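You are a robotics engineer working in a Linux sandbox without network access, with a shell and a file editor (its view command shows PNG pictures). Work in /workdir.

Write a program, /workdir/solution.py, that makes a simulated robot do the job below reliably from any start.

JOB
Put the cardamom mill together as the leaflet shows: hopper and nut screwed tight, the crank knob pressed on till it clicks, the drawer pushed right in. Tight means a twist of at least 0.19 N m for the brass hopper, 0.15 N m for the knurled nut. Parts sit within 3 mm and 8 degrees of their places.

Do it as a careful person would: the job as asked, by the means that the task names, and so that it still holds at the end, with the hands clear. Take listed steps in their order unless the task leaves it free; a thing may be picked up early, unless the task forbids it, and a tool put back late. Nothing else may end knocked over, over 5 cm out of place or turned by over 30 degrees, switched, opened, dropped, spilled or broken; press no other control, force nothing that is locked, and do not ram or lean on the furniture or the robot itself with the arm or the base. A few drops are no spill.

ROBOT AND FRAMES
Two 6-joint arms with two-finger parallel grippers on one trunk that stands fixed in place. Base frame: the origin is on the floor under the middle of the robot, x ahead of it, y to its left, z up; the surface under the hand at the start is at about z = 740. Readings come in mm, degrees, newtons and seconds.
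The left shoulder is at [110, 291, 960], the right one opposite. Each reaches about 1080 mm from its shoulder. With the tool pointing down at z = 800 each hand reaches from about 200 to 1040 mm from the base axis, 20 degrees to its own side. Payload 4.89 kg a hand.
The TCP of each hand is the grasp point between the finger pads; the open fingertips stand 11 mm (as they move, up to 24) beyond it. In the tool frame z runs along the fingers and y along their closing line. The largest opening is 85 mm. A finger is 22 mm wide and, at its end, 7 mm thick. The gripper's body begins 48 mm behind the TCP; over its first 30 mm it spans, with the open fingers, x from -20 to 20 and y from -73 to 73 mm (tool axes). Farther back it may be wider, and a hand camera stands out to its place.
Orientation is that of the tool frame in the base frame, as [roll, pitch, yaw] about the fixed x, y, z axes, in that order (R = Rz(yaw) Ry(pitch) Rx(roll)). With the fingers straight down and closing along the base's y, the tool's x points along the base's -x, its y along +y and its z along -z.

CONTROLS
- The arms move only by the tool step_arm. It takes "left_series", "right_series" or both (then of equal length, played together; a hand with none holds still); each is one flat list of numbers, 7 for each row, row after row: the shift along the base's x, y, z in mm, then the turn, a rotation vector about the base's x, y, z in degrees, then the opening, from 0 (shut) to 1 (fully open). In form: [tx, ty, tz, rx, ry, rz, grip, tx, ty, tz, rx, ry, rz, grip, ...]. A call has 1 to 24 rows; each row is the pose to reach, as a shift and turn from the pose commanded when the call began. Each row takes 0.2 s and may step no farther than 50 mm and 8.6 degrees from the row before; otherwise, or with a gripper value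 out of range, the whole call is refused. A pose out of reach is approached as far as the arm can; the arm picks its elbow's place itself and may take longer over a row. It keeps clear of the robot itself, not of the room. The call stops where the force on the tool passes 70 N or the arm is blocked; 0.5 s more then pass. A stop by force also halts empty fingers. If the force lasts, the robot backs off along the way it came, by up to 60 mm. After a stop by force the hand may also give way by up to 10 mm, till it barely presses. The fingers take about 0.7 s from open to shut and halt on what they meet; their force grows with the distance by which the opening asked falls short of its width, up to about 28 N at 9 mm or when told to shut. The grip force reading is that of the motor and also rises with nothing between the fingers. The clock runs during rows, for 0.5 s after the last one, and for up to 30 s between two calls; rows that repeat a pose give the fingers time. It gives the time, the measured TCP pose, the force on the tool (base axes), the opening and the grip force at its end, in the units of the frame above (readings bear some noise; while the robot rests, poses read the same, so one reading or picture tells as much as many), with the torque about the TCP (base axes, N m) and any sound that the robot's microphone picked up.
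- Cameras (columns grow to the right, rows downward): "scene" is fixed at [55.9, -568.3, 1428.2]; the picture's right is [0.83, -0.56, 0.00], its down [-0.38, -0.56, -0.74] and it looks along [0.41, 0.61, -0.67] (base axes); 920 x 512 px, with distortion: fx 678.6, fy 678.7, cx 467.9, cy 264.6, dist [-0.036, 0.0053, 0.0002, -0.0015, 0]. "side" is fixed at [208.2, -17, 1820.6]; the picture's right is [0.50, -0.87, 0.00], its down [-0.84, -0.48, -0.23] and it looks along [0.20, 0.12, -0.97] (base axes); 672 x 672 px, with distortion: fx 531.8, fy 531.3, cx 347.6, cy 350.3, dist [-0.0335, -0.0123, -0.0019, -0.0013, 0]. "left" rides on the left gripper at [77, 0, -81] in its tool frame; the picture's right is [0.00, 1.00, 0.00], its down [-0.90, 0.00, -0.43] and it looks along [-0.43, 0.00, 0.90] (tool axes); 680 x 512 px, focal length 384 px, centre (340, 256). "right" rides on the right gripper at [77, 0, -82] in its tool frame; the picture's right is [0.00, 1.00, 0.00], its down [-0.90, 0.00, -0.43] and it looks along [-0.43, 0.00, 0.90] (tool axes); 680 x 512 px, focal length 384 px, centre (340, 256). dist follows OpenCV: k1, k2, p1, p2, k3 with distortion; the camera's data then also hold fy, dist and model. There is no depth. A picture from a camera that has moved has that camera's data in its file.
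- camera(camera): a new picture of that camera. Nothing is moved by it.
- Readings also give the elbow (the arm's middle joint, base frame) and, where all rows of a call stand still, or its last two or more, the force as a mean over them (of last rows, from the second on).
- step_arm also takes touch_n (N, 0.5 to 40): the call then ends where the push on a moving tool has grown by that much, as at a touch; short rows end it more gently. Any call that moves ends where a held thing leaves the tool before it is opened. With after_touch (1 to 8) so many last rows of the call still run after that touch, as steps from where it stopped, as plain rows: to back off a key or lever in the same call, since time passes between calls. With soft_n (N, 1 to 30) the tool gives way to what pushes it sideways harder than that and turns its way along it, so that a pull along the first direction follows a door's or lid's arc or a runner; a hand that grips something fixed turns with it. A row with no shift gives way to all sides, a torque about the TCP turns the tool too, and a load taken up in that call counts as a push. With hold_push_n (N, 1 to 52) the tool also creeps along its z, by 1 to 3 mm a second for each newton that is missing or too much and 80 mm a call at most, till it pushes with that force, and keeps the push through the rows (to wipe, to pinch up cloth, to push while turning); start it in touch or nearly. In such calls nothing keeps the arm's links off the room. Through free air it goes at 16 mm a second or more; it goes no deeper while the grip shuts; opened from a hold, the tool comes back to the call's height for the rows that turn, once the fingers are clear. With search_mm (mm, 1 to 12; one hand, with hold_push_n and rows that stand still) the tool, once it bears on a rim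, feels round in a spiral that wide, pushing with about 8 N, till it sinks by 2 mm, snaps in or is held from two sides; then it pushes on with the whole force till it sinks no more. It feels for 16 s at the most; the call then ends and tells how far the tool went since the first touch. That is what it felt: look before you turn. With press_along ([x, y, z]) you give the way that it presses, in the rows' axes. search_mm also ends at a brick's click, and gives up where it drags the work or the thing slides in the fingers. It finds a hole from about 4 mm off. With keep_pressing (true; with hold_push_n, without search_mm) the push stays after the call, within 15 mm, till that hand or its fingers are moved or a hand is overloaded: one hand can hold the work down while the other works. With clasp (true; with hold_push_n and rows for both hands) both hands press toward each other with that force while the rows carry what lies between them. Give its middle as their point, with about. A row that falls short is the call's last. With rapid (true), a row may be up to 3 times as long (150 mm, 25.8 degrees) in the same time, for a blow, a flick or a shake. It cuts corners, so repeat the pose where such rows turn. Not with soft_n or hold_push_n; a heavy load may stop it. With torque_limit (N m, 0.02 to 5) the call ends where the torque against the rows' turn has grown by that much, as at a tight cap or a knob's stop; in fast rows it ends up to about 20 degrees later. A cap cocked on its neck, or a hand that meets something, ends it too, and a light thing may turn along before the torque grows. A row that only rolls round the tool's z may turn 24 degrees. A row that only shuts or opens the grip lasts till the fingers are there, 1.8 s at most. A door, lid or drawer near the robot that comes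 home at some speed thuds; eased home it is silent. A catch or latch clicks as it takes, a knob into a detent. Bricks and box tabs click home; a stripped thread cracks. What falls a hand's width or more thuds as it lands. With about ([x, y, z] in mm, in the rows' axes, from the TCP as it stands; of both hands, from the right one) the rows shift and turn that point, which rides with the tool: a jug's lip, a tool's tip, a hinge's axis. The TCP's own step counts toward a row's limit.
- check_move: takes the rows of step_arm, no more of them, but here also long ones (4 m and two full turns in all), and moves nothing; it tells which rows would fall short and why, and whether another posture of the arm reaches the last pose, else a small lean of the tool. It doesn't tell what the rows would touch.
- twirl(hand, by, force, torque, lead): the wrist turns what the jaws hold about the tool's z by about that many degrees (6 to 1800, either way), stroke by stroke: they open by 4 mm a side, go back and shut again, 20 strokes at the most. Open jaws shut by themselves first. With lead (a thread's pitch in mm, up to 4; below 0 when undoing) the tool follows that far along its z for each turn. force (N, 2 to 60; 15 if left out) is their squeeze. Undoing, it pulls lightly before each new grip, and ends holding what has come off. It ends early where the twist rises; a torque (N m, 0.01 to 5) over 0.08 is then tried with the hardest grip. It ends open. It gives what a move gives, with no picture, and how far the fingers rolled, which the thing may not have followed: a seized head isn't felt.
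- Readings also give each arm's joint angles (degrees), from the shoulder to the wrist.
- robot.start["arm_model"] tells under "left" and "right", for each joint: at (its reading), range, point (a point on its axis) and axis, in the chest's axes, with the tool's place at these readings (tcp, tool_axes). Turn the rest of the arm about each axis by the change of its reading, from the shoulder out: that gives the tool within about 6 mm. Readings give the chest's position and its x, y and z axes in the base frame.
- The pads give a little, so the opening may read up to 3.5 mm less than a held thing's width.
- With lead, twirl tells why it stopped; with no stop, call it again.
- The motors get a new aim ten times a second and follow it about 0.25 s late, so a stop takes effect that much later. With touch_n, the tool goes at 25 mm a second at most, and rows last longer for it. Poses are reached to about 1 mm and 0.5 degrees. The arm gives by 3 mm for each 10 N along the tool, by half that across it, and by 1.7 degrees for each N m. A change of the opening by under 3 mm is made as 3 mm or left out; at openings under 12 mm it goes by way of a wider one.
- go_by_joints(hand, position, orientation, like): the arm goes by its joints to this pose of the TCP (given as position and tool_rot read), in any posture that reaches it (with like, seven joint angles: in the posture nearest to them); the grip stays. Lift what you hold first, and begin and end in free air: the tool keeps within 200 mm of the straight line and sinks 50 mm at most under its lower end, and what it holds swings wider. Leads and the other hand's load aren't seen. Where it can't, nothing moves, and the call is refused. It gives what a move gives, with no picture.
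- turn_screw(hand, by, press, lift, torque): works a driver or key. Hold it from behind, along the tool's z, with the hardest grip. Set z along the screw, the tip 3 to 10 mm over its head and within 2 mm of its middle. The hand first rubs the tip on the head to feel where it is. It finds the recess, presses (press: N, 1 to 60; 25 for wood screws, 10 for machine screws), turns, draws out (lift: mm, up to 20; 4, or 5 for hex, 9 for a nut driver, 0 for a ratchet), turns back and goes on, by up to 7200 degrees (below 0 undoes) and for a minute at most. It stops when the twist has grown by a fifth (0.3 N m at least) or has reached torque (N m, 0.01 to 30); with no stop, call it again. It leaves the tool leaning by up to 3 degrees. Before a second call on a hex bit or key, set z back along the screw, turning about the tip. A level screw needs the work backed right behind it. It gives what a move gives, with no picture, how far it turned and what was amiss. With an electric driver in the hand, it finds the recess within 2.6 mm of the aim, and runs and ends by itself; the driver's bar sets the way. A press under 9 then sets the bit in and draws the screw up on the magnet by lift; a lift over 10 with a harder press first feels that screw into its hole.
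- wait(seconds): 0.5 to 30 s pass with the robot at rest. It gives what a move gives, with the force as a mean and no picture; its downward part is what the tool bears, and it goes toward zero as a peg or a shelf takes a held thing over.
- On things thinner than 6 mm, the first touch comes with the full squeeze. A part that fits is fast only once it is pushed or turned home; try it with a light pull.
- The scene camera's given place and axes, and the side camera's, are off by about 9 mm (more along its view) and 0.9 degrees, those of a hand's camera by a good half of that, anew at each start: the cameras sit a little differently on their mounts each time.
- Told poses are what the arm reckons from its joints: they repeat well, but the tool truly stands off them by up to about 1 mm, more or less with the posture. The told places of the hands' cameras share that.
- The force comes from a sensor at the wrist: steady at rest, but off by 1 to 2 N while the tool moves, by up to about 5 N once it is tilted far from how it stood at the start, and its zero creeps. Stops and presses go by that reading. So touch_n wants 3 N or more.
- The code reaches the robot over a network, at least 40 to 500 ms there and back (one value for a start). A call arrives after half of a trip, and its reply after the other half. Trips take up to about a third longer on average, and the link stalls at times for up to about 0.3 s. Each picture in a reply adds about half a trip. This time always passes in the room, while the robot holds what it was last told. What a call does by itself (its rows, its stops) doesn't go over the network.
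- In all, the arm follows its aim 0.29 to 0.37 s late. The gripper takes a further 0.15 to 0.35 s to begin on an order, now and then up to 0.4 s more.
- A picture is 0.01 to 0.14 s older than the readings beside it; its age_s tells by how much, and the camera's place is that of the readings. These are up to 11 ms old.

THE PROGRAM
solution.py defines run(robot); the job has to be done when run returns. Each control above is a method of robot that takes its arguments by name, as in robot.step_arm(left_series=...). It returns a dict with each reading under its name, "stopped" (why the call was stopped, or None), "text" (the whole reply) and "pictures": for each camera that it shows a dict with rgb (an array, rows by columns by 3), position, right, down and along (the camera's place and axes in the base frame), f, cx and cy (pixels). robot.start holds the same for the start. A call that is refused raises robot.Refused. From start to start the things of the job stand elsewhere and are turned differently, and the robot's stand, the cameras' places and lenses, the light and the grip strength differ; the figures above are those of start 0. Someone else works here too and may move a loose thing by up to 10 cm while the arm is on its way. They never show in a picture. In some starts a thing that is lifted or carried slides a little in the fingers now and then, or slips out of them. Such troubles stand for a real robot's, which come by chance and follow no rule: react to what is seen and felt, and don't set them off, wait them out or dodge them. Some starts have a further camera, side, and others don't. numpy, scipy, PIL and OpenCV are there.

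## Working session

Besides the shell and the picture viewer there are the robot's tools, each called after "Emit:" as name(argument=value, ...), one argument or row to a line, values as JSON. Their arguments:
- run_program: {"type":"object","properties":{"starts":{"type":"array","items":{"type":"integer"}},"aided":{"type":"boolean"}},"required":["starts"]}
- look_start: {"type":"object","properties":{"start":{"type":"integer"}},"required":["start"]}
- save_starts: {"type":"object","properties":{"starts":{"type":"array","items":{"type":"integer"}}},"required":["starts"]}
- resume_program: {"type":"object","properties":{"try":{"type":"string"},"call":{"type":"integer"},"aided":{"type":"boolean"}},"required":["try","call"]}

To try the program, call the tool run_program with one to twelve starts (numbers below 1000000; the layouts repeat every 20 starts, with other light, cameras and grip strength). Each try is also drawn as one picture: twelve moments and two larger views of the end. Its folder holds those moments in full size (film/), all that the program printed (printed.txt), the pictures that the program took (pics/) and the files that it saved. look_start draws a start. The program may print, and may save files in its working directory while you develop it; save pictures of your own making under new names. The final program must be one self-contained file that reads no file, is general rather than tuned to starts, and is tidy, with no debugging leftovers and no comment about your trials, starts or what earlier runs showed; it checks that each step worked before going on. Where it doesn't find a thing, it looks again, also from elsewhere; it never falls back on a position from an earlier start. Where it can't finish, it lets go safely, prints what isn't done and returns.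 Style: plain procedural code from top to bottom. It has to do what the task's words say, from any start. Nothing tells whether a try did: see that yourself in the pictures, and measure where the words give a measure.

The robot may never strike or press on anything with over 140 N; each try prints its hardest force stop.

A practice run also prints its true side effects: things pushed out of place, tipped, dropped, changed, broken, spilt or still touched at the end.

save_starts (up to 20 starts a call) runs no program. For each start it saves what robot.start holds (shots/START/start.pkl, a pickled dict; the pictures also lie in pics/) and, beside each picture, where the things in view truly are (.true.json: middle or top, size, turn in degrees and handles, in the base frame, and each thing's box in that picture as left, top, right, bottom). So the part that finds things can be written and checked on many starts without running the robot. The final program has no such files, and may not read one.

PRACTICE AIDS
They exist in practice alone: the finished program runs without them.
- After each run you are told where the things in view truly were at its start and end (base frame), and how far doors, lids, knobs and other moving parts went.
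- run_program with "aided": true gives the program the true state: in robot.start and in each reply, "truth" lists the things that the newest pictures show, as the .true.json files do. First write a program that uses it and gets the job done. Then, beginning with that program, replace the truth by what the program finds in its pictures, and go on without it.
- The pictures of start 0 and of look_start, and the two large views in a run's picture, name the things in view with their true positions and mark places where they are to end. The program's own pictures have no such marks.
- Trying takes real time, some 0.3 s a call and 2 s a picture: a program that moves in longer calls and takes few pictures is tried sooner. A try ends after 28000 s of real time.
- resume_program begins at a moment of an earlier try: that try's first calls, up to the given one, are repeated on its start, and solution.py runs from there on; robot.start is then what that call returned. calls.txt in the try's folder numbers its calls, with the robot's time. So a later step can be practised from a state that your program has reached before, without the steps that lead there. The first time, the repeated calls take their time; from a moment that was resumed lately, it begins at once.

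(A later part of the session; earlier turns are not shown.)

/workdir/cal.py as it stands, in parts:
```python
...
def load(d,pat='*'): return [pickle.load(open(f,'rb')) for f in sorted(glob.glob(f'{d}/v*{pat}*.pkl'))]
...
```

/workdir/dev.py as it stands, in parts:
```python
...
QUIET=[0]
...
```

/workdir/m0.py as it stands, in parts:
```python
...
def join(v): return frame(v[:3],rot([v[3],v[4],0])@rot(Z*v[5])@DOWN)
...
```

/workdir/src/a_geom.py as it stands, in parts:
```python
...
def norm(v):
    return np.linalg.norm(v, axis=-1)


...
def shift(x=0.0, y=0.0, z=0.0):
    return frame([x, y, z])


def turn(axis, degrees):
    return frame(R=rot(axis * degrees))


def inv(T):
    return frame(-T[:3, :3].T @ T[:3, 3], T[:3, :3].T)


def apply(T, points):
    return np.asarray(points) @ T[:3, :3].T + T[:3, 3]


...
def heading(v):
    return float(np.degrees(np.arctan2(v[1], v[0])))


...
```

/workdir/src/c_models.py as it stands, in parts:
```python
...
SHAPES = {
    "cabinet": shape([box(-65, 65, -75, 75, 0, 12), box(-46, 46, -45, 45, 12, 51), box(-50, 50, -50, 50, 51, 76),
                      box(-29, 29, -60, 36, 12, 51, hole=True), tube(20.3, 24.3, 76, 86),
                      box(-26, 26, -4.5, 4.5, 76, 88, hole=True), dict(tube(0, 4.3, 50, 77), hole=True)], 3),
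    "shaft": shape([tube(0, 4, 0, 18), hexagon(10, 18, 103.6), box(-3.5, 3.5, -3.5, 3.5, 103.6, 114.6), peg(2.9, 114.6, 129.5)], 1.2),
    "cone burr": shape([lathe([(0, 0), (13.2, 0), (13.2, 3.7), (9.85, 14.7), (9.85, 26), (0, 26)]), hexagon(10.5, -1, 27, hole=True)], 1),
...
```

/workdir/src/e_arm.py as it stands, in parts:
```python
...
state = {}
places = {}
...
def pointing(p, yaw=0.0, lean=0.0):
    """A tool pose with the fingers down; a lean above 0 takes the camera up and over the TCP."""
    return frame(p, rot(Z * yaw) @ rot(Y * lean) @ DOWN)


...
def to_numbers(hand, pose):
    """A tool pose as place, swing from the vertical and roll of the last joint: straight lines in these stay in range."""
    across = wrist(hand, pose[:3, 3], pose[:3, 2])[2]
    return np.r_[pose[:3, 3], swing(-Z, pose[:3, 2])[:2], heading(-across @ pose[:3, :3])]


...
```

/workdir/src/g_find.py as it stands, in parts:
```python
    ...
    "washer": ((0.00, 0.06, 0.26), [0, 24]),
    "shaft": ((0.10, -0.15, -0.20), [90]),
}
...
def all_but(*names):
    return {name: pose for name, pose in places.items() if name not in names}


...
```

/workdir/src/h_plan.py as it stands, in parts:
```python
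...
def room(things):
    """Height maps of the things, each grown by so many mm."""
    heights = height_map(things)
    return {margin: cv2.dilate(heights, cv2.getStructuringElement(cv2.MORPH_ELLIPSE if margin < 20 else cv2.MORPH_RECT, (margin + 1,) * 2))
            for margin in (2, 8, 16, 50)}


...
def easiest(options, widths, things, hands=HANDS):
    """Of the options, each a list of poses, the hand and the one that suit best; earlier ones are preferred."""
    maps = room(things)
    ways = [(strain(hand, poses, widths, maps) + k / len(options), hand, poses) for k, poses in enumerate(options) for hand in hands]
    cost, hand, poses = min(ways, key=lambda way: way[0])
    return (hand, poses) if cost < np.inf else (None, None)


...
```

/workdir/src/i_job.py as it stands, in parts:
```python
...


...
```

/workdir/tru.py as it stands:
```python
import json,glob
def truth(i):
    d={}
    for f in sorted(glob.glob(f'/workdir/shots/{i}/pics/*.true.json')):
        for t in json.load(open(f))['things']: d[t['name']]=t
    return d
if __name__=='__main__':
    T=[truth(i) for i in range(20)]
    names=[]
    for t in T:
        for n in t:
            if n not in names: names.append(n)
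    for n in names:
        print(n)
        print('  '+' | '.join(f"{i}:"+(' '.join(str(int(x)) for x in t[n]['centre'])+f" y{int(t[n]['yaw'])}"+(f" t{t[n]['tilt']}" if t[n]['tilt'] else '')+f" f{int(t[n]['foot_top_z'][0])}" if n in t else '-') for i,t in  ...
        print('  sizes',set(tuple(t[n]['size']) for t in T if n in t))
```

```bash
        plumb = np.degrees(np.arctan2(up @ rot(Z * angle)[:, 0], up[2]))
        for lean in (lean for lean in range(-170, 190, 10) if abs(lean) <= most_lean and abs(wrap(lean - plumb)) <= 60):
            sine = abs(np.sin(np.radians(lean)))
            for k, height in enumerate(heights):
                height = height + 11 * sine ** 2 if abs(lean) <= 90 else top - height - 11 * sine ** 2
                for j, beyond in enumerate((5, 2, 0) if sine > 0.6 else (5,)):
                    grip = shift(0, -26 * (name == "drawer"), height) @ turn(Z, angle) @ turn(Y, lean) @ frame(R=DOWN)
                    yield 0.25 * k + 0.6 * j, angle, lean, grip @ shift(0, 0, beyond * sine - finger_reach(width))


def routes(name, pose, goals, most_lean, hands):
    """Ways to bring the part to a goal, the easiest first, as (cost, hand, grip, goal). goals(hand, turn, lean, grip, maps)
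    gives the goals with their costs."""
    maps, width, found = room(all_but(name)), GRIPS[name][0], []
    picks = [(cost + strain(hand, [pose @ grip, pose @ grip @ BACK], (width, width + SPARE), maps), hand, angle, lean, grip)
             for cost, angle, lean, grip in grips(name, pose, most_lean) for hand in hands]
    for cost, hand, angle, lean, grip in sorted(picks, key=lambda pick: pick[0]):
        if cost == np.inf or (found and cost > found[0][0]) or len(found) > 600:
            break
        found += [(cost + more, hand, grip, goal) for more, goal in goals(hand, angle, lean, grip, maps) if more < np.inf]
        found.sort(key=lambda route: route[0])
    return found


def free_spots(name, near):
    """Flat, free places among the furniture, the nearest first."""
    heights, area = height_map(all_but(name)), np.zeros(SIZE, np.uint8)
    around = np.ones((int(SHAPES[name]["reach"]) // 2 * 2 + 13,) * 2)
    corners = np.vstack([apply(places[thing], SHAPES[thing]["corners"]) for thing in FURNITURE if thing in places])
    cv2.fillConvexPoly(area, cv2.convexHull(cells(np.vstack([corners + 70 * Y, corners - 70 * Y]))), 1)
    flat = (cv2.dilate(heights, around) == cv2.erode(heights, around)) & (heights < TABLE + 11) & (cv2.erode(area, around) > 0)
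    rows, columns = np.nonzero(flat)
    points, spots = np.c_[CORNER + CELL * np.c_[columns, rows], heights[rows, columns]], []
    while len(points) and len(spots) < 8:
        spots.append(points[norm(points - near).argmin()])
        points = points[norm(points - spots[-1]) > 70]
    return spots


def resting(name, rest, near):
    """Goals (see routes) at which the part comes to rest at this tilt, out of the way."""
    spots, width = free_spots(name, near), GRIPS[name][0]
    if name == "shaft":
        spots = [(places["draining board"] @ SOCKET)[:3, 3]] if "draining board" in places else []

    def goals(hand, angle, lean, grip, maps):
        lying = turn(Y, -rest * np.sign(lean)) @ turn(Z, -angle)
        lying[2, 3] -= apply(lying, SHAPES[name]["corners"])[:, 2].min()
        lying[:2, 3] -= apply(lying, SHAPES[name]["middle"])[:2]
        for spot in spots:
            for yaw in range(0, 360, 30):
                goal = frame(spot, rot(Z * yaw)) @ lying
                yield strain(hand, [shift(0, 0, 2) @ goal @ grip], (width, width + SPARE), maps) + norm(spot - near) / 200, goal
    return goals


def travel(hand, goal):
    """Rises straight up, passes over all that is in the way, and comes straight down to the goal."""
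    start, maps, points = state["aim"][hand], room(places), np.vstack(hand_points(round(opening(hand))))
    if hand in state["held"]:
        name, held = state["held"][hand]
        points = np.vstack([points, apply(held, SHAPES[name]["corners"])])
    far = hand not in state["held"] and norm((goal - start)[:2, 3]) > 150
    heights = np.maximum(maps[16], TABLE + (150 if far else 65))
    poses, levels = [start.copy(), *path(hand, start, [goal], 15, 2.5)], []
    for pose in poses:
        arm, out, _, ahead = arm_points(hand, pose)
        if pose is not poses[0] and pose is not poses[-1]:
            pose[:3, 3] += ahead * max(0, 150 - out)
        levels.append(pose[2, 3] + max(0, 10 - above(heights, apply(pose, points)).min(), -above(maps[50], arm).min()))
    for k, pose in enumerate(poses):
        pose[2, 3] = max(levels[max(0, k - 4):k + 5])
    check = [*poses[::len(poses) // 20 + 1], poses[-1], goal]
    verdict = state["robot"].check_move(**series(hand, check))["text"]
    if "fall short" in verdict:
        log('check', verdict)  # DEV
        state["barred"].append((hand, goal))
        raise Trouble(f"the {hand} arm can't get there")
    rise, sink = ([pose] * (2 if pose[2, 3] > end[2, 3] + 5 else 0) for pose, end in ((poses[0], start), (poses[-1], goal)))
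    move(hand, *rise, *poses[3:-1:3], *sink, goal, step=30 if hand in state["held"] and len(poses) < 4 else 48)


def park(hand):
    rest = pointing([420, 480 * SIDE[hand], 1050])
    if norm((state["aim"][hand] - rest)[:3, 3]) > 10:
        travel(hand, rest)


def use(hand):
    """Gets the other hand out of this one's way."""
    if hand is None:
        raise Trouble("neither hand has room")
    state["hand"] = hand
    park(HANDS[1 - HANDS.index(hand)])
EOF
cat > src/i_job.py <<'EOF'
# ---------------------------------------------------------------- looking round

SURVEY = ((450, 240, 0, 25), (680, 240, 0, 25), (750, 130, 0, 0), (500, 40, -20, 0), (520, 140, 90, 0), (560, 380, -90, 0))
mounted = []


def note_cabinet(pose):
    """Notes the cabinet's pose; what is mounted goes with it."""
    change = pose @ inv(state.get("cabinet", pose))
    places.update({name: change @ state["mill"][name] for name in mounted})
    state["mill"].update({name: places[name] for name in mounted})
    places["cabinet"] = state["cabinet"] = pose


def note_part(name, pose):
    places[name] = state["mill"][name] = pose


def survey():
    """Looks over the whole table, from a little elsewhere each time, and finds what is not where it was."""
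    stage('survey')  # DEV
    views, aside = [], np.sin(2.4 * state["surveys"])
    state["surveys"] += 1
    for hand in HANDS:
        use(hand)
        park(hand)
        set_grip(hand, 85)
        for x, y, yaw, lean in SURVEY:
            move(hand, pointing([x, (y + 30 * aside) * SIDE[hand], 1045], (yaw + 12 * aside) * SIDE[hand], lean))
            views.append(look(hand))
        if hand not in state["grey"]:
            calibrate(hand, views[-len(SURVEY):])
    for name in [name for name in places if name in LOOKS and name not in mounted]:
        near = seeing(views, places[name], SHAPES[name])
        pose, score = fit(SHAPES[name], places[name], near, (1, 1, 1, 2, 2, 2), others=neighbours(name, places[name]))
        log('still', name, '%.2f' % score, '%.1f' % unlikeness(name, pose, near))  # DEV
        if score < 0.45 or norm((pose - places[name])[:3, 3]) > 5 or name in GRIPS and unlikeness(name, pose, near) > 3.5:
            for gone in [name] + mounted * (name == "cabinet"):
                del places[gone]
    layer = edge_layers(views)
    for name in LOOKS:
        if name in GRIPS and "leaflet" not in places:
            find_leaflet(room_points(views))
        if name not in places and name not in mounted:
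            feet = [0] if name in FURNITURE else [0, 10, 18] + [76, 152] * (state["surveys"] > 2)
            pose = search(name, views, layer, np.add(feet, TABLE))
            if pose is not None and name == "cabinet":
                note_cabinet(pose)
            elif pose is not None:
                places[name] = pose
    state["views"] = views


def need(*names):
    if any(name not in places for name in names):
        survey()
    for name in names:
        if name not in places:
            raise Trouble(f"the {name} isn't found")


def study(hand, anchor):
    """Two views, from left and right, of what the hand would hold at the anchor."""
    set_grip(hand, 85)
    views = []
    for side in (1, -1):
        options = [[shift(0, 0, up) @ anchor @ shift(x, side * y, -70)] for up in (0, 40, 90) for y in (45, 20) for x in (-40, -10, 20)]
        _, poses = easiest(options, [85], places, [hand])
        if poses:
            travel(hand, poses[0])
            views.append(look(hand))
    if not views:
        state["barred"].append((hand, anchor))
        raise Trouble("there is no room to look from")
    return views


def refit_cabinet(views):
    pose, score = fit(SHAPES["cabinet"], places["cabinet"], views, (1.5, 1.5, 0.15, 0.02, 0.02, 1), others=neighbours("cabinet", places["cabinet"]))
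    log('cabinet', ps(pose), '%.2f' % score, 'moved', (inv(places["cabinet"]) @ pose)[:3, 3])  # DEV
    if score < 0.3:
        places["cabinet"] = shift(0, 0, 50) @ pose
        state["stale"] = True
        raise Trouble("the cabinet isn't where it was")
    note_cabinet(pose)


def refit_held(hand, view):
    """Finds how the part lies in the fingers, where it may have slid."""
    name, held = state["held"][hand]
    own, pads = [dict(view, camera=state["mount"][hand])], apply(inv(held), Z * 15)
    pose, score = fit(SHAPES[name], held, own, (1.5, 0.7, 0.4, 1, 2, 3), pivot=pads)
    slides = [shift(x, 0, z + 15) @ turn(Y, angle) @ shift(0, 0, -15) @ held for x in (-4, 0, 4) for z in (0, 4) for angle in (-12, -6, 0, 6, 12)]
    slid, better = scan(name, slides, own, slack=(2, 0.5, 2, 1, 5, 5), pivot=pads)
    log('held', name, *(f"| {(p - held)[:3, 3]} {rotvec(p[:3, :3] @ held[:3, :3].T)} {s:.2f}" for p, s in ((pose, score), (slid, better))))  # DEV
    if max(score, better) < 0.3:
        raise Trouble(f"the {name} lies amiss in the fingers")
    state["held"][hand] = name, slid if better > score + 0.08 else pose


def find_shaft(views):
    """The shaft as it leans in its play. Its turn is noted."""
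    upright = places["shaft"]
    options = dict(slack=(0.2, 0.2, 0.3, 2, 2, 3), pivot=Z * 10, others=neighbours("shaft", upright))
    leans = np.linspace(-1.6, 1.6, 5)
    pose, score = scan("shaft", [upright @ frame(Z * 10, rot([a, b, 0])) @ shift(0, 0, -10) for a in leans for b in leans], views, **options)
    if "crank" not in mounted:
        spun, better = scan("shaft", [pose @ turn(Z, angle) for angle in range(-90, 90, 10)], views, **options)
        log('spin', ps(pose), '%.2f' % score, ps(spun), '%.2f' % better)  # DEV
        pose, score = (spun, better) if better > score + 0.04 else (pose, score)
        note_part("shaft", frame(upright[:3, 3], rot(Z * heading(pose[:3, 0]))))
    log('shaft tip', apply(inv(places["cabinet"]) @ pose, Z * 129.5), '%.1f %.2f' % (heading(pose[:3, 0]), score))  # DEV
    return pose if score > 0.25 else upright


def find_crank(views, sweep=12):
    """Notes how the crank points and droops."""
    level = frame(apply(places["cabinet"], Z * (SEATS["crank"] + 0.5)), rot(Z * heading(places["crank"][:3, 0])))
    poses = [level @ turn(Z, angle) @ place for angle in range(-sweep, sweep + 1, 4)
             for place in (np.eye(4), shift(2.5) @ turn(Y, 4), shift(2.5) @ turn(Y, 8), shift(0, 2.5), shift(0, -2.5))]
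    pose, score = scan("crank", poses, views, slack=(2, 2, 0.7, 2, 3, 4), pivot=Z * 6, others=neighbours("crank", level))
    log('crank', ps(inv(places["cabinet"]) @ pose), 'heading %.1f %.2f' % (heading(pose[:3, 0]), score))  # DEV
    if score < 0.4 and sweep < 180:
        return find_crank(views, 180)
    if score > 0.3:
        if "knob" in mounted:
            note_part("knob", pose @ inv(places["crank"]) @ places["knob"])
        note_part("crank", pose)
    return score


# ---------------------------------------------------------------- taking parts up and setting them down

# Heights over the cabinet's foot: where each part's underside ends up, and where its key (hexagon, lugs, square) first meets.
SEATS = {"shaft": 56, "cone burr": 76, "ring burr": 76, "hopper": 76, "bearing ring": 127.8, "lid": 141.8,
         "crank": 159.6, "washer": 171.4, "nut": 175.5, "knob": 165.3, "drawer": 12}
KEYS = {"cone burr": 160, "ring burr": 86.5, "crank": 171}
# How far above its seat a part stops until it is screwed or pressed home.
SHORT = {"hopper": 10, "nut": 6.3, "knob": 4}
# While the nut is screwed on, the crank points to the left hand, which steadies it.
CRANK_HEADING = 90
LANE = shift(0, -97, 14), shift(0, -52, 14)


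def seats(name):
    """The poses in which the part may go onto the mill."""
    cabinet = places["cabinet"]
    if name == "drawer":
        return [cabinet @ LANE[1]]
    point = apply(places["crank"], [70, 0, 5.7]) if name == "knob" else apply(cabinet, Z * SEATS[name])
    shaft = heading(places["shaft"][:3, 0]) if "shaft" in mounted else CRANK_HEADING
    yaws = {"shaft": CRANK_HEADING + np.array([0, 180]), "cone burr": shaft + np.arange(0, 360, 60),
            "ring burr": heading(cabinet[:3, 0]) + np.array([0, 180]), "bearing ring": heading(cabinet[:3, 0]) + np.array([0, 180]),
            "crank": [CRANK_HEADING + wrap(shaft - CRANK_HEADING, 90)]}
    return [frame(point, rot(Z * yaw)) for yaw in yaws.get(name, range(0, 360, 30))]


def entry(name, seat):
    """The height at which the part first meets the mill on its way down."""
    return seat[2, 3] + {"shaft": 20, "knob": 18}.get(name, 185.7 - SEATS[name])


def hover(name, seat, grip):
    """A tool pose short of the seat, from which the camera sees both the part and where it goes."""
    if name == "drawer":
        return seat @ inv(LANE[1]) @ LANE[0] @ shift(0, -3, 25) @ grip
    pose = shift(0, 0, entry(name, seat) + (24 if name == "shaft" else 14) - seat[2, 3]) @ seat @ grip
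    aside = GRIPS[name][0] / 2 + 8 + 20 * norm(pose[:2, 2])
    return frame((16 * pose[:3, 1] - aside * unit(pose[:3, 0] * [1, 1, 0])) * [1, 1, 0]) @ pose


def fall(name, seat, grip, maps):
    """How far above its seat the part has to be let go for the hand to stay clear."""
    return max(0.0, 0.5 - clearance(shift(0, 0, SHORT.get(name, 0) / 2) @ seat @ grip, GRIPS[name][0], maps))


def routes_to_mill(name, pose):
    width, most_lean, most_fall = GRIPS[name][0], *GRIPS[name][3:5]
    options = seats(name)

    def goals(hand, angle, lean, grip, maps):
        for seat in options:
            drop = fall(name, seat, grip, maps)
            if drop <= most_fall:
                poses = [shift(0, 0, drop + SHORT.get(name, 0) / 2) @ seat @ grip, hover(name, seat, grip)]
                roll = to_numbers(hand, poses[0])[5] if name in ("hopper", "nut") else 80
                yield strain(hand, poses, [width], maps) + drop / 12 + ((roll - 80) / 60) ** 2, seat
    return routes(name, pose, goals, most_lean, ["right"] if name == "nut" else HANDS)


def choose_route(name):
    """Hand, grip and goal for the part, and whether that goal is on the mill or only a better place to take it from."""
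    pose, lying = places[name], GRIPS[name][5]
    for _, hand, grip, goal in routes_to_mill(name, pose)[:1]:
        return hand, grip, goal, True
    tried = []
    for _, hand, grip, goal in routes(name, pose, resting(name, 0, pose[:3, 3]), 70, HANDS):
        if len(tried) < 10 and all(abs(goal - other).max() > (60 if name in ROUND else 0.8) for other in tried):
            tried.append(goal)
            if routes_to_mill(name, goal):
                return hand, grip, goal, False
    if lying and tilt(pose) > 45:
        for _, hand, grip, goal in routes(name, pose, resting(name, lying, pose[:3, 3] + [40, 0, 0]), 180, HANDS)[:1]:
            return hand, grip, goal, False
    del places[name]
    raise Trouble(f"there is no way to take the {name}")


def confirm(name, views, first):
    """Refits a loose part to close views, or gives it up as not being there."""
    pose, options = places.pop(name), dict(slack=(4, 4, 3, 10, 10, 10), others=neighbours(name, places.get(name, np.eye(4))))
    options["others"] = neighbours(name, pose)
    if first:
        upright = frame(apply(pose, SHAPES[name]["middle"]), rot(Z * heading(pose[:3, 0]))) @ frame(-SHAPES[name]["middle"])
        pose = best_fit(SHAPES[name], [pose] + [upright] * (tilt(pose) < 30), views, **options)[0]
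        pose, score = fit_turns(name, pose, views, **options)
    else:
        pose = fit(SHAPES[name], pose, views, spreads=(1.5, 1, 0.8, 0.8), **options)[0]
        score = fit(SHAPES[name], pose, views[-1:], (0.5, 0.5, 0.5, 1, 1, 1), (1, 0.8), options["others"])[1]
    log('close', name, ps(pose), '%.2f' % score, 'unlike %.1f' % unlikeness(name, pose, views))  # DEV
    if score < 0.36:
        raise Trouble(f"the {name} isn't where it was")
    places[name] = pose


def take(hand, name, grip, views):
    width = GRIPS[name][0]
    set_grip(hand, width + SPARE)
    travel(hand, places[name] @ grip @ BACK)
    confirm(name, views + [look(hand)], False)
    pose = places.pop(name)
    if feel(hand, pose @ grip, step=5, touch=6):
        log('touched', (inv(pose @ grip) @ tool(hand))[:3, 3])  # DEV
        move(hand, state["aim"][hand] @ shift(0, 0, -2))
    arrived = norm((tool(hand) - pose @ grip)[:3, 3]) < 4.5
    if arrived:
        set_grip(hand, 0)
    log('gripped', name, opening(hand), 'off', (inv(pose @ grip) @ tool(hand))[:3, 3], 'F', force(hand))  # DEV
    if not arrived or abs(opening(hand) - width) > 7.5:
        set_grip(hand, max(width, opening(hand)) + SPARE)
        move(hand, state["aim"][hand] @ BACK)
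        raise Trouble(f"the grip on the {name} failed")
    state["held"][hand] = name, inv(tool(hand)) @ pose
    move(hand, shift(0, 0, 25) @ state["aim"][hand], step=10)


def release(hand):
    """Opens the fingers; gives the pose in which the part was let go."""
    name, held = state["held"].pop(hand)
    pose = tool(hand) @ held
    set_grip(hand, opening(hand) + SPARE)
    return pose


def set_down(hand, goal):
    name, held = state["held"][hand]
    travel(hand, shift(0, 0, 35) @ goal @ inv(held))
    feel(hand, shift(0, 0, -3) @ goal @ inv(held), touch=4)
    places[name] = release(hand)
    move(hand, state["aim"][hand] @ BACK)


def fetch(name):
    """Takes the part in a grip that suits the mill, setting it down another way first if need be. Gives hand and seat."""
    for _ in range(4):
        need("cabinet", name)
        stage(name + ' pick')  # DEV
        hand, grip, _, _ = choose_route(name)
        use(hand)
        views = study(hand, places[name] @ grip)
        confirm(name, views, True)
        hand, grip, goal, direct = choose_route(name)
        log('route', name, hand, direct, 'pick', to_numbers(hand, places[name] @ grip), 'place', to_numbers(hand, goal @ grip))  # DEV
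        use(hand)
        take(hand, name, grip, views)
        if direct:
            return hand, goal
        set_down(hand, goal)
    raise Trouble(f"the {name} won't lie so that it can be mounted")


def let_go():
    """Sets down what the hands hold and takes them out of the way."""
    for hand in HANDS[::-1]:
        if hand in state["held"]:
            name, held = state["held"][hand]
            grip, maps = inv(held), room(places)
            angle, near = heading(grip[:3, 1]) - 90, tool(hand)[:3, 3]
            lean = np.degrees(np.arctan2(-grip[:3, 2] @ rot(Z * angle)[:, 0], -grip[2, 2]))
            goals = [goal for rest in (0, GRIPS[name][5] or 0) for goal in resting(name, rest, near)(hand, angle, lean, grip, maps)]
            cost, goal = min(goals, key=lambda goal: goal[0], default=(np.inf, None))
            set_down(hand, goal if cost < np.inf else state["taken from"])
        park(hand)


# ---------------------------------------------------------------- putting parts on

SIDEWAYS = [(0, 0, 0), (1, 0, 0), (-1, 0, 0), (0, 1, 0), (0, -1, 0), (1, 1, 0), (-1, -1, 0), (1, -1, 0), (-1, 1, 0)]
TWISTS = [(0, 0, 0), (0, 0, 5), (0, 0, -5), *SIDEWAYS[1:5], (0, 0, 10), (0, 0, -10), (0, 0, 16), (0, 0, -16), (0, 0, 23), (0, 0, -23), (0, 0, 30)]


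def lower(hand, name, seat, mouth):
    """Lowers the held part from over the mouth to its seat, trying to the sides where it sticks. Tells whether it got there."""
    grip, top = inv(state["held"][hand][1]), entry(name, seat)
    drop = min(fall(name, seat, grip, room(places)), GRIPS[name][4])
    goal = seat[2, 3] + SHORT.get(name, 0) + drop
    floor = goal if drop else goal - 4

    def at(height, offset):
        way = np.clip((top - 6 - height) / 15, 0, 1)
        return frame([*(mouth + way * (seat[:2, 3] - mouth) + offset[:2]), height], rot(Z * offset[2]) @ seat[:3, :3]) @ grip

    level, base, offset, tries = top, np.zeros(3), np.zeros(3), list(SIDEWAYS)
    while tries:
        last, offset = offset, base + tries.pop(0)
        move(hand, at(level + 8, last), at(level + 8, offset), at(level + 3, offset), step=10)
        feel(hand, *(at(height, offset) for height in np.arange(level, floor, -2.4)), at(floor, offset))
        reached = (tool(hand) @ inv(grip))[2, 3]
        log('peck', name, offset, 'z %.1f' % (reached - places["cabinet"][2, 3]), 'goal %.1f' % (goal - places["cabinet"][2, 3]), 'F', force(hand))  # DEV
        if reached < goal + (1.7 if name == "nut" else 3):
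            return True
        if reached < level - 3:
            keyed = abs(reached - places["cabinet"][2, 3] - KEYS.get(name, 0)) < 3
            level, base, tries = reached, offset, list(TWISTS if keyed else SIDEWAYS)
    if reached < min(top - 20, seat[2, 3] + GRIPS[name][4]):
        return True
    move(hand, at(level + 8, offset), at(top + 14, offset), step=10)
    return False


def slide_in(hand):
    """Starts the held drawer into its opening. Tells whether it went in."""
    cabinet, grip = places["cabinet"], inv(state["held"][hand][1])
    for x, z, _ in SIDEWAYS[:7]:
        start, end = (cabinet @ shift(x, 0, z) @ place @ grip for place in LANE)
        move(hand, shift(0, 0, 4) @ start, start, step=10)
        feel(hand, end, touch=4)
        reached = (inv(cabinet) @ tool(hand) @ inv(grip))[:3, 3]
        log('slide', reached, 'F', force(hand))  # DEV
        if reached[1] > -64:
            return True
        move(hand, start, step=10)
    return False


def put_on(name):
    """Brings the part to the mill and lowers or slides it into place; the hand still holds it then."""
    hand, seat = fetch(name)
    stage(name + ' put')  # DEV
    for _ in range(3):
        travel(hand, hover(name, seat, inv(state["held"][hand][1])))
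        views = [look(hand)]
        refit_held(hand, views[0])
        refit_cabinet(views)
        if name == "knob":
            find_crank(views)
        elif name not in ("shaft", "drawer"):
            shaft = find_shaft(views)
        seat = max(seats(name), key=lambda other: other[:3, 0] @ seat[:3, 0])
        if name == "knob":
            mouth = apply(places["crank"], [70, 0, 23.5])[:2]
        elif name in ("shaft", "hopper", "drawer"):
            mouth = seat[:2, 3].copy()
        else:
            mouth = apply(shaft, Z * 129.5)[:2]
        if name in ("crank", "washer", "nut"):
            seat[:2, 3] = apply(shaft, Z * (SEATS[name] - SEATS["shaft"]))[:2]
        if slide_in(hand) if name == "drawer" else lower(hand, name, seat, mouth):
            mounted.append(name)
            note_part(name, frame(seat[:3, 3], rot(Z * heading((tool(hand) @ state["held"][hand][1])[:3, 0]))))
            return hand
    raise Trouble(f"the {name} won't go on")


def inspect(hand, name):
    """Looks at the part on the mill. Gives how far it is from its seat, or None if it isn't there."""
    stage(name + ' inspect')  # DEV
    width, heights = GRIPS[name][:2]
    anchor = state["aim"][hand]
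    views = study(hand, anchor)
    refit_cabinet(views)
    cabinet, pose, others = places["cabinet"], places[name], neighbours(name, places[name])
    if name in ("crank", "knob"):
        find_crank(views)
    if name == "drawer":
        seat, way, poses = cabinet @ shift(0, -4.5, 12), -cabinet[:3, 1], []
    elif name == "knob":
        seat, way = places["crank"] @ shift(70, 0, 5.7), Z
    else:
        seat, way = frame([*pose[:2, 3], cabinet[2, 3] + SEATS[name]], pose[:3, :3]), Z
    if name == "shaft":
        starts, most = [find_shaft(views)], 24
    elif name == "crank":
        starts, most = [places["crank"]], 28
    else:
        starts = [shift(x, y) @ seat for x, y in ((0, 0), (2, 0), (-2, 0), (0, 2), (0, -2))[:5 if name in ("washer", "nut") else 1]]
        most = 64 if name == "drawer" else entry(name, seat) - seat[2, 3] + 3
    pose, score = scan(name, [frame(way * far) @ start for start in starts for far in np.arange(0, most, 3.5)], views,
                       slack=(1, 1, 2, 2, 2, 5) if name != "drawer" else (2, 2, 0.5, 1, 1, 2), others=others)
    far = (pose - seat)[:3, 3] @ way
    log('inspect', name, ps(inv(cabinet) @ pose), 'far %.1f score %.2f' % (far, score))  # DEV
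    if score < 0.3:
        return None, pose
    return far, pose


def steady_crank():
    """Sets the left hand's fingers loosely on both sides of the crank, so that the shaft can't turn along."""
    def forks():
        crank = places["crank"]
        poses = [pointing(apply(crank, [62, 0, 4]), heading(crank[:3, 0]), lean) @ shift(0, 0, -23) for lean in (60, 50, 40, 30)]
        poses = easiest([[pose, pose @ BACK] for pose in poses], [45], all_but("crank"), ["left"])[1]
        if not poses:
            raise Trouble("the left hand can't get to the crank")
        return poses

    set_grip("left", 45)
    travel("left", forks()[1])
    find_crank([look("left")])
    feel("left", forks()[0], step=5, touch=6)
    set_grip("left", 18)


def upright_grips(name, height, turns=(0,)):
    """Options (see easiest) for a hand to stand straight over a part on the mill, the fingertips at this height on it."""
    point = apply(places[name], Z * height)
    return [[pointing(point, yaw + angle) for angle in turns] for yaw in range(0, 360, 20)]


def tighten(hand, name):
    """Screws the hopper or the nut down. If no hand holds it yet, one takes it. Gives that hand."""
    stage(name + ' tighten')  # DEV
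    width, height = GRIPS[name][0], GRIPS[name][1][0] + finger_reach(GRIPS[name][0])
    if hand is None:
        hand, poses = easiest(upright_grips(name, height + 2, (0, -80, -160)), [width + SPARE], all_but(name), HANDS[:1 + (name == "hopper")])
        use(hand)
        set_grip(hand, width + SPARE)
        travel(hand, shift(0, 0, 30) @ poses[0])
        feel(hand, poses[0], step=5, touch=6)
    state["held"].pop(hand, None)
    if name == "nut":
        steady_crank()
    set_grip(hand, 0)
    start = state["aim"][hand]
    play(hand, [start @ turn(Z, angle) for angle in np.arange(15, min(181, to_numbers(hand, start)[5] + 100), 15)], hold_push_n=5, torque_limit=0.12)
    squeeze, torque, lead = (30, 0.3, 4) if name == "hopper" else (20, 0.24, 1)
    for _ in range(2 if name == "hopper" else 6):
        stopped = call("twirl", hand=hand, by=720, force=squeeze, torque=torque, lead=lead)["stopped"]
        state["aim"][hand], state["grip"][hand] = tool(hand), opening(hand)
        log('twirl', (inv(places["cabinet"]) @ tool(hand))[:3, 3], to_numbers(hand, tool(hand))[3:], stopped, state["now"]["text"].splitlines()[-3:])  # DEV
        if stopped:
            break
        move(hand, pointing([*start[:2, 3], tool(hand)[2, 3]], heading(-tool(hand)[:3, 0])))
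    set_grip(hand, width + SPARE)
    if name == "nut":
        set_grip("left", 45)
        move("left", state["aim"]["left"] @ BACK)
        park("left")
    return hand, "torque" in (stopped or "")


def press_knob():
    """Presses the knob down with the shut fingertips until it clicks. Gives the hand."""
    stage('knob press')  # DEV
    hand, poses = easiest(upright_grips("knob", 34 + finger_reach(0) + 14), [0], places)
    use(hand)
    if opening(hand) > 3:
        travel(hand, shift(0, 0, 30) @ poses[0])
    set_grip(hand, 0)
    travel(hand, poses[0])
    rest = force(hand)[2]
    feel(hand, shift(0, 0, -22) @ poses[0], touch=4)
    for _ in range(16):
        if clicked() or force(hand)[2] - rest > 52:
            break
        play(hand, [shift(0, 0, -2.5) @ state["aim"][hand]] * 3)
    log('pressed', force(hand), state["heard"])  # DEV
    play(hand, [poses[0]] * 2 if norm((poses[0] - state["aim"][hand])[:3, 3]) < 48 else path(hand, state["aim"][hand], poses, 20))
    return hand


def clicked():
    return "snap" in state["heard"] or "click" in state["heard"]


def pushes(cabinet, out):
    """Options (see easiest) for the shut fingers to push the drawer home from this far out."""
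    options = []
    for lean in (10, 20, 0, 30):
        for sign in (-1, 1):
            yaw = heading(-sign * cabinet[:3, 1])
            options.append([pointing(apply(cabinet, [0, y, 25]), yaw, sign * lean) @ shift(0, 0, -finger_reach(0)) for y in (-out - 76, -72)])
    return options


def push_drawer():
    """Pushes the drawer in by its knob until it stops. Gives the hand."""
    stage('drawer push')  # DEV
    cabinet = places["cabinet"]
    hand, poses = easiest(pushes(cabinet, -(inv(cabinet) @ places["drawer"])[1, 3]), [0], all_but("drawer"))
    use(hand)
    travel(hand, shift(0, 0, 60) @ poses[0])
    set_grip(hand, 0)
    move(hand, poses[0], step=15)
    feel(hand, frame(cabinet[:3, 1] * 5) @ poses[1], touch=4)
    log('pushed', apply(inv(cabinet) @ tool(hand), Z * 24), force(hand))  # DEV
    move(hand, frame(cabinet[:3, 1] * -15) @ state["aim"][hand], step=10)
    move(hand, shift(0, 0, 50) @ state["aim"][hand])
    note_part("drawer", cabinet @ shift(0, -4.5, 12))
    return hand


def fit_part(name):
    """Puts the part on, makes it fast, and checks that it sits where it belongs."""
    need("cabinet")
    hand, fast = None, True
    if name not in mounted:
        hand = put_on(name)
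        state["heard"] = "" if name != "knob" else state["heard"]
    if name in ("hopper", "nut"):
        hand, fast = tighten(hand, name)
    else:
        if hand:
            release(hand)
        if name == "knob":
            hand, fast = hand if hand and clicked() else press_knob(), clicked()
        elif name == "drawer":
            hand = push_drawer()
        hand = hand or state["hand"]
    far, pose = inspect(hand, name)
    if far is None or (far > 2.5 and name not in (*SHORT, "drawer")):
        mounted.remove(name)
        del places[name]
        if far is not None:
            places[name] = pose
        raise Trouble(f"the {name} isn't on its seat")
    if name != "shaft":
        note_part(name, pose)
    if far > 2.2 or not fast:
        raise Trouble(f"the {name} isn't home yet")


def twist(name, height, width, angle, options):
    """Takes something round on the mill's axis in the fingers and turns it by the angle."""
    hand, poses = easiest(options, [width, width + SPARE], all_but(name, "cabinet"))
    use(hand)
    set_grip(hand, width + SPARE)
    travel(hand, shift(0, 0, 30) @ poses[0])
    feel(hand, poses[0], step=5, touch=6)
    set_grip(hand, 0)
    start = state["aim"][hand]
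    play(hand, [start @ turn(Z, -part) for part in np.linspace(0, angle, int(abs(angle) / 6) + 2)] + [start @ turn(Z, -angle)] * 2)
    set_grip(hand, width + SPARE)
    return hand


def point_crank():
    """Turns the crank, by its nut, to point as the leaflet shows."""
    stage('crank turn')  # DEV
    need("cabinet")
    for _ in range(4):
        angle = wrap(heading(places["cabinet"][:3, 0]) - heading(places["crank"][:3, 0]))
        log('crank off by %.1f' % angle)  # DEV
        if abs(angle) < 3:
            return
        hand = twist("nut", 0, GRIPS["nut"][0], angle, upright_grips("nut", 5 + finger_reach(GRIPS["nut"][0]), (0, angle / 2, angle)))
        about = places["cabinet"] @ turn(Z, angle) @ inv(places["cabinet"])
        for name in ("crank", "knob"):
            note_part(name, about @ places[name])
        views = study(hand, state["aim"][hand])
        refit_cabinet(views)
        find_crank(views)
    raise Trouble("the crank won't point the right way")


def lane_is_free(cabinet):
    """Whether, with the cabinet standing so and the mill on it, a hand can slide the drawer in and push it home."""
    things = {**all_but(*GRIPS), "cabinet": cabinet, "hopper": cabinet @ shift(0, 0, 94)}
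    start = cabinet @ LANE[0] @ shift(0, -3)
    slides = [[start @ grip, cabinet @ LANE[1] @ grip] for _, _, _, grip in grips("drawer", start, 40)]
    return (above(room(all_but(*GRIPS, "cabinet"))[8], apply(start, SHAPES["drawer"]["corners"])).min() > 1
            and easiest(slides, [56], things)[0] and easiest(pushes(cabinet, 52), [0], things)[0])


def ready_cabinet():
    """Finds the cabinet and its front, and turns it a little if the drawer would have no way in."""
    for _ in range(3):
        need("cabinet")
        stage('cabinet')  # DEV
        views = []
        for front in (places["cabinet"], places["cabinet"] @ turn(Z, 180)):
            options = [[pointing(apply(front, [0, -out, up]), heading(front[:3, 1]) + angle)]
                       for out, up in ((110, 150), (60, 170), (0, 200)) for angle in (0, -25, 25)]
            hand, poses = easiest(options, [85], places)
            if hand:
                use(hand)
                set_grip(hand, 85)
                travel(hand, poses[0])
                views.append(look(hand))
        refit_cabinet(views)
        cabinet = fit_turns("cabinet", places["cabinet"], views + state["views"], slack=(1, 1, 1, 0.02, 0.02, 1))[0]
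        cabinet = fit(SHAPES["cabinet"], cabinet, views, (1, 1, 1, 0.02, 0.02, 1))[0]
        log('cabinet', ps(cabinet))  # DEV
        note_cabinet(cabinet)
        heights = room(all_but("cabinet"))[2]
        for angle in sorted(range(-90, 91, 6), key=abs):
            swept = np.vstack([apply(cabinet @ turn(Z, part), SHAPES["cabinet"]["corners"]) for part in np.linspace(0, angle, 6)])
            if (angle == 0 or above(heights, swept).min() > -3) and lane_is_free(cabinet @ turn(Z, angle)):
                break
        else:
            angle = 0
        if angle == 0:
            return
        angle += 4 * np.sign(angle)
        log('turn cabinet by', angle)  # DEV
        point = apply(cabinet, Z * (78.5 + finger_reach(48.6)))
        twist("cabinet", 0, 48.6, angle, [[pointing(point, heading(cabinet[:3, 0]) + yaw + part) for part in (0, angle)]
                                          for yaw in (0, 180, 30, 210, -30, 150)])
        note_cabinet(cabinet @ turn(Z, angle))
        state["views"] = []


# ---------------------------------------------------------------- the job

def run(robot):
    state.update(robot=robot, now=dict(robot.start), held={}, grey={}, mill={}, barred=[], heard="", hand="right", surveys=0,
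                 grip=dict.fromkeys(HANDS, 85.0), mount=dict.fromkeys(HANDS, NOMINAL_MOUNT))
    state["aim"] = {hand: tool(hand) for hand in HANDS}
    steps = ["cabinet", *list(SEATS)[:-1], "crank's direction", "drawer"]
    steps = dev_steps(steps)  # DEV
    failures = 0
    while steps and failures < 8:
        try:
            if failures:
                let_go()
            if state.pop("stale", False):
                survey()
            if steps[0] == "cabinet":
                ready_cabinet()
            elif steps[0] in SEATS:
                fit_part(steps[0])
            else:
                point_crank()
            steps, failures = steps[1:], 0
            dev_done(steps)  # DEV
        except (Trouble, robot.Refused) as trouble:
            print(f"{steps[0]}: {trouble}")
            log('TROUBLE', steps[0], trouble)  # DEV
            failures += 1
            failures += dev_fail()  # DEV
    for _ in range(3):
        try:
            let_go()
            break
        except (Trouble, robot.Refused) as trouble:
            print(f"letting go: {trouble}")
    print("Not done: " + ", ".join(steps) if steps else "The mill is put together.")
EOF
cat > devhooks.py <<'EOF'
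import pickle, time, os, json
np.set_printoptions(precision=2,suppress=True,linewidth=250)
DEVN=[0,0,0];DEVT=time.process_time()
def dev_saw(hand,picture,view):
    DEVN[0]+=1;view['n']=DEVN[0]
    d=dict(f=picture['f'],cx=picture['cx'],cy=picture['cy'],jpg=cv2.imencode('.png',picture['rgb'])[1],tool=view['tool'],hand=hand,opening=opening(hand),mount=state['mount'][hand],held=dict(state['held']),clock=state['now']['clock'],tag=state.get('tag'),grey=state['grey'].get(hand),places=dict(places),mounted=list(mounted),leaflet=SHAPES.get('leaflet'))
    pickle.dump(d,open(f'v{DEVN[0]:03d}_{hand}_{state.get("tag")}.pkl','wb'))
def log(*a):
    with open('log.txt','a') as f: print('[%.0f v%d c%d]'%(state['now']['clock'],DEVN[0],DEVN[1]),*a,file=f)
def stage(t): state['tag']=t.replace(' ','_');log('==',t,'cpu %.0f'%(time.process_time()-DEVT))
def ps(T): return f"{T[:3,3]} yaw {heading(T[:3,0]):.1f} tilt {T[:2,2]*57.3}"
def dev_call(control,arguments,reply):
    DEVN[1]+=1
    extra=[l[:200] for l in reply['text'].split('\n') if l and not l.startswith(('clock','left_','right_','chest','right joints','left joints','stopped','fingers rolled','strokes'))]
    s=reply['stopped']
    if extra or (s and 'touch_n' not in arguments) or (s and 'touch' not in s): log('   call',control,s,extra)
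def dev_steps(steps): return steps
def dev_done(steps): pass
def dev_fail():
    DEVN[2]+=1
    return 8*(DEVN[2]>=MAXFAIL)
MAXFAIL=6
EOF
cat > build.py <<'EOF'
import sys,glob,re
head='import functools\n\nimport cv2\nimport numpy as np\nfrom scipy.spatial.transform import Rotation\n\n'
parts=[open(f).read() for f in sorted(glob.glob('src/*.py'))]
s=head+'\n\n'.join(parts)
if sys.argv[1:]==['final']:
    s=open('doc.txt').read()+''.join(l for l in s.splitlines(True) if not l.rstrip().endswith('# DEV'))
else:
    s+='\n\n'+open('devhooks.py').read()+'\n'+''.join(open(f).read() for f in sys.argv[1:])
open('solution.py','w').write(s)
EOF
python3 - <<'EOF'
s=open('/workdir/dev.py').read()
s=s.replace("QUIET=[0]\n","QUIET=[0]\nstate.update(held={},grey={},mill={},barred=[],heard='',hand='right',surveys=0,mount=dict.fromkeys(HANDS,NOMINAL_MOUNT))\ndef stage(t): pass\n")
s=s.replace("places=v.get('places')))","places=v.get('places'),mounted=v.get('mounted'),leaflet=v.get('leaflet')))")
open('/workdir/dev.py','w').write(s)
EOF
cat > t5.py <<'EOF'
from dev import *
import sys
QUIET[0]=1
for i in map(int,sys.argv[1:]):
    t0=time.time();places.clear();V=views(glob.glob(f'runs/02[45]_start{100+i}')[0]);T=truth(i)
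    for h in HANDS: calibrate(h,[v for v in V if v['hand']==h])
    layer=edge_layers(V);out=f'{i}:'
    for n in LOOKS:
        if n in GRIPS and 'leaflet' not in places: find_leaflet(room_points(V))
        p=search(n,V,layer,(740,) if n in FURNITURE else (740,750,758))
        if n=='shaft':
            S=places['draining board']@SOCKET;out+=f" shaftcol {colour(n,S,seeing(V,S,SHAPES[n]))}"
        if p is None: out+=f' NO {n}';continue
        places[n]=p
        t=T.get(NAMES[n])
        if t:
            d=apply(places[n],SHAPES[n]['middle'])-t['centre'];e=abs(tilt(places[n])-t['tilt']);y=wrap(heading(places[n][:3,0])-t['yaw'],{'drawer':360,'crank':360,'cabinet':360}.get(n,180))
            if norm(d)>2.5 or e>8 or (abs(y)>5 and n in('drawer','crank','ring burr',*FURNITURE)): out+=f' [{n} {d.round(1)} t{e:.0f} y{y:.0f}]'
    print(out,'%.0fs'%(time.time()-t0),flush=True)
    pickle.dump((dict(places),SHAPES.get('leaflet'),state['mount'],state['grey']),open(f'places{i}.pkl','wb'))
EOF
export OMP_NUM_THREADS=1 OPENBLAS_NUM_THREADS=1; python3 t5.py 0 1 2 3 4 5 6 7 8 9 > o1.txt 2>&1 & python3 t5.py 10 11 12 13 14 15 16 17 18 19 > o2.txt 2>&1; wait; cat o1.txt o2.txt
```

```text
0: shaftcol [ 0.16 -0.17 -0.21] 30s
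1: shaftcol [ 0.17 -0.25 -0.23] 29s
2: shaftcol [ 0.15 -0.24 -0.25] 29s
3: shaftcol [ 0.15 -0.19 -0.29] 31s
4: shaftcol [ 0.17 -0.23 -0.25] 28s
5: shaftcol [ 0.18 -0.24 -0.26] 31s
6: shaftcol [ 0.17 -0.22 -0.29] 31s
7: shaftcol [ 0.17 -0.22 -0.29] 30s
8: shaftcol [ 0.17 -0.18 -0.22] 31s
9: shaftcol [ 0.19 -0.28 -0.28] 34s
10: shaftcol [ 0.18 -0.23 -0.26] 31s
11: shaftcol [ 0.17 -0.23 -0.2 ] 30s
12: shaftcol [ 0.14 -0.14 -0.24] 32s
13: shaftcol [ 0.18 -0.31 -0.15] 29s
14: shaftcol [ 0.17 -0.25 -0.38] 30s
15: shaftcol [ 0.18 -0.26 -0.27] 31s
16: shaftcol [ 0.15 -0.17 -0.32] 30s
17: [crank [ 1.  -1.2 -2.3] t0 y-1] shaftcol [ 0.16 -0.2  -0.23] 30s
18: shaftcol [ 0.17 -0.24 -0.2 ] 33s
19: shaftcol [ 0.13 -0.15 -0.23] 37s
```

```bash
cd /workdir && sed -i 's/"shaft": ((0.10, -0.15, -0.20), \[90\])/"shaft": ((0.16, -0.22, -0.25), [90])/' src/g_find.py && cat > t9.py <<'EOF'
from dev import *
import sys
QUIET[0]=1
for i in map(int,sys.argv[1:]):
    t0=time.time();P,SHAPES['leaflet'],_,_=pickle.load(open(f'places{i}.pkl','rb'));places.clear();places.update(P);mounted.clear()
    C=places['cabinet'];out=f'{i}: lane '+''.join('+' if lane_is_free(C@turn(Z,a)) else '-' for a in range(-36,37,12))
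    for n in SEATS:
        try:
            for k in range(3):
                hand,grip,goal,direct=choose_route(n);state['hand']=hand
                a,b=to_numbers(hand,places[n]@grip),to_numbers(hand,goal@grip)
                out+=f" | {n[:4]} {hand[0]}{'' if direct else ' STAGE'} {norm(a[3:5]):.0f}/{norm(b[3:5]):.0f}"
                if direct:
                    d=fall(n,goal,grip,room(all_but(n)))
                    if d>0.5: out+=f' f{d:.0f}'
                    if n in('hopper','nut'): out+=f' r{b[5]:.0f}'
                places[n]=goal
                if direct: break
        except Trouble as e: out+=f' | {e}';places[n]=seats(n)[0]
        mounted.append(n)
        if n=='knob':
            A=C@turn(Z,heading(C[:3,0])-heading(places['crank'][:3,0]))@inv(C)
            crank=places['crank'];poses=[pointing(apply(crank, [62, 0, 4]), heading(crank[:3, 0]), lean) @ shift(0, 0, -23) for lean in (60, 50, 40, 30)]
            p=easiest([[pose, pose @ BACK] for pose in poses], [45], all_but("crank","knob"), ["left"])[1];out+=f" fork {norm(to_numbers('left',p[0])[3:5]) if p else -1:.0f}"
            for m in('crank','knob'): places[m]=A@places[m]
    h,p=easiest(pushes(C,52),[0],all_but('drawer'));out+=f" push {h} {norm(to_numbers(h,p[0])[3:5]) if h else -1:.0f}"
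    print(out,'%.0fs'%(time.time()-t0),flush=True)
EOF
export OMP_NUM_THREADS=1 OPENBLAS_NUM_THREADS=1; python3 t9.py 0 1 2 3 4 5 6 7 8 9 > o1.txt 2>&1 & python3 t9.py 10 11 12 13 14 15 16 17 18 19 > o2.txt 2>&1; wait; cat o1.txt o2.txt
```

```text
0: lane +++++++ | shaf r 0/0 | cone r 0/0 f26 | ring l 0/0 f31 | hopp l 1/0 r73 | bear l 1/0 | lid l 10/10 | cran l 8/10 | wash l 2/0 f2 | nut r 2/0 r82 | knob r 0/0 fork 30 | draw r 10/10 push right 10 7s
1: lane +++++++ | shaf r 0/0 | cone r 1/0 f26 | ring l 0/0 f31 | hopp l 1/0 r81 | bear l 1/0 | lid l 0/0 | cran r 5/10 | wash r 8/0 f2 | nut r 1/0 r87 | knob r 44/40 fork 30 | draw r 10/10 push left 10 5s
2: lane ++--+++ | shaf r 0/0 | cone r STAGE 48/50 | cone r 0/0 f26 | ring l 0/0 f31 | hopp l 15/0 r77 | bear l 1/0 | lid l 0/0 | cran r 8/0 | wash r 3/0 f2 | nut r 4/0 r88 | knob r 0/0 fork 30 | draw r 10/10 push right 10 8s
3: lane +------ | shaf r 0/0 | cone r 0/0 f26 | ring l 1/0 f31 | hopp l 1/0 r79 | bear l 1/0 | lid l 1/0 | there is no way to take the crank | wash r 1/0 f2 | nut r 0/0 r75 | knob r 55/60 fork 30 | there is no way to take the drawer push None -1 6s
4: lane +++++++ | shaf r 0/0 | cone r 2/0 f26 | ring l 9/30 f3 | hopp l 1/0 r85 | bear l 0/0 | lid l 1/0 | there is no way to take the crank | wash r 2/0 f2 | nut r 2/0 r75 | knob r 52/60 fork 30 | draw l 10/10 push left 10 5s
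5: lane +++++++ | shaf r 0/0 | cone r 1/0 f26 | ring l 1/0 f31 | hopp l 1/0 r87 | bear l 1/0 | lid l 1/0 | cran r 2/10 | wash r 3/0 f2 | nut r 2/0 r78 | knob r 23/60 fork 30 | draw r 10/10 push right 10 5s
6: lane +++++++ | shaf r 0/0 | cone r 1/0 f26 | ring l 1/0 f31 | hopp l 10/0 r85 | bear l 1/0 | lid l 17/0 | cran r 8/0 | wash r 3/0 f2 | nut r 2/0 r81 | knob r 0/0 fork 30 | draw r 10/10 push right 10 7s
7: lane +++++++ | shaf r 0/0 | cone r 0/0 f26 | ring l 1/0 f31 | hopp l 1/0 r86 | bear l 1/0 | lid l 1/0 | cran r 0/0 | wash r 3/0 f2 | nut r 2/0 r82 | knob r 44/40 fork 30 | draw l 10/10 push left 10 5s
8: lane ++---++ | shaf l 0/0 | cone r 1/0 f26 | ring l 0/0 f31 | hopp l 0/0 r83 | bear r 0/0 | lid l 1/0 | there is no way to take the crank | wash l 1/0 f2 | nut r 2/0 r85 | knob r 23/60 fork 30 | draw r 3/10 push None -1 5s
9: lane +++++++ | shaf r 0/0 | cone r 1/0 f26 | ring l 30/30 | hopp l 1/0 r75 | bear l 0/0 | lid l 0/0 | cran r 0/0 | wash r 3/0 f2 | nut r 1/0 r82 | knob r 23/60 fork 30 | draw r 10/10 push right 10 5s
10: lane +++-+++ | shaf r 0/0 | cone r 3/30 | ring l 1/0 f31 | hopp l 1/0 r77 | bear l 1/0 | lid l 0/0 | there is no way to take the crank | wash l 2/0 f2 | nut r 2/0 r75 | knob r 46/40 fork 30 | draw r 10/10 push right 10 6s
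11: lane +++++++ | shaf r 0/0 | cone r 1/0 f26 | ring r 0/0 f31 | hopp l 1/0 r86 | bear l 0/0 | lid l 0/0 | cran r 9/0 | wash r 6/0 f2 | nut r 1/0 r75 | knob r 1/0 fork 30 | draw r 10/10 push right 10 7s
12: lane +++++++ | shaf r 0/0 | cone r 0/0 f26 | ring l 1/0 f31 | hopp l 1/0 r77 | bear l 0/0 | lid l 12/0 | there is no way to take the crank | wash r 5/0 f2 | nut r 2/0 r88 | knob r 43/40 fork 30 | draw l 10/10 push left 10 6s
13: lane +++++++ | shaf l 0/0 | cone r 0/0 f26 | ring l 19/30 f3 | hopp l 16/0 r75 | bear l 2/0 | lid l 0/0 | cran r 0/0 | wash r 7/0 f2 | nut r 4/0 r82 | knob r 35/50 fork 30 | draw l 10/10 push left 10 5s
14: lane +++++++ | shaf r 0/0 | cone r STAGE 39/60 | cone r 0/0 f26 | ring l 17/30 f3 | hopp l 1/0 r84 | bear l 0/0 | lid l 0/0 | there is no way to take the crank | wash r 4/0 f2 | nut r 1/0 r88 | knob r 0/0 fork 30 | draw r 0/0 push right 10 8s
15: lane +++++++ | shaf r 0/0 | cone r 1/0 f26 | ring l 0/0 f31 | hopp l 1/0 r74 | bear l 1/0 | lid l 8/10 | cran l 3/0 | wash l 2/0 f2 | nut r 2/0 r81 | knob r 2/0 fork 30 | draw r 0/0 push left 10 7s
16: lane +++++++ | shaf r 0/0 | cone r 1/0 f26 | ring r 0/0 f31 | hopp l 19/0 r86 | bear l 1/0 | lid l 0/0 | cran r 7/0 | wash r 5/0 f2 | nut r 2/0 r83 | knob r 24/60 fork 30 | draw r 10/10 push right 10 5s
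17: lane +++++++ | shaf r 0/0 | cone r 0/0 f26 | ring l 32/30 f3 | hopp l 10/0 r73 | bear l 0/0 | lid l 12/0 | cran r 0/0 | wash r 1/0 f2 | nut r 1/0 r80 | knob l 34/50 fork 30 | draw l 10/10 push left 10 5s
18: lane +++++++ | shaf r 0/0 | cone r STAGE 37/60 | cone r 30/30 | ring r 16/30 f3 | hopp l 0/0 r77 | bear l 0/0 | lid l 18/0 | cran r 0/0 | wash r 1/0 f2 | nut r 4/0 r78 | knob r STAGE 11/70 | knob r 0/0 fork 30 | draw r 10/10 push right 10 11s
19: lane +++++++ | shaf r 10/10 | cone r 10/10 f26 | ring l 30/30 | hopp l 1/0 r81 | bear l 21/0 | lid l 0/0 | cran r 1/0 | wash r 1/0 f2 | nut r 2/0 r83 | knob r 34/50 fork 30 | draw r 10/10 push right 10 5s
```

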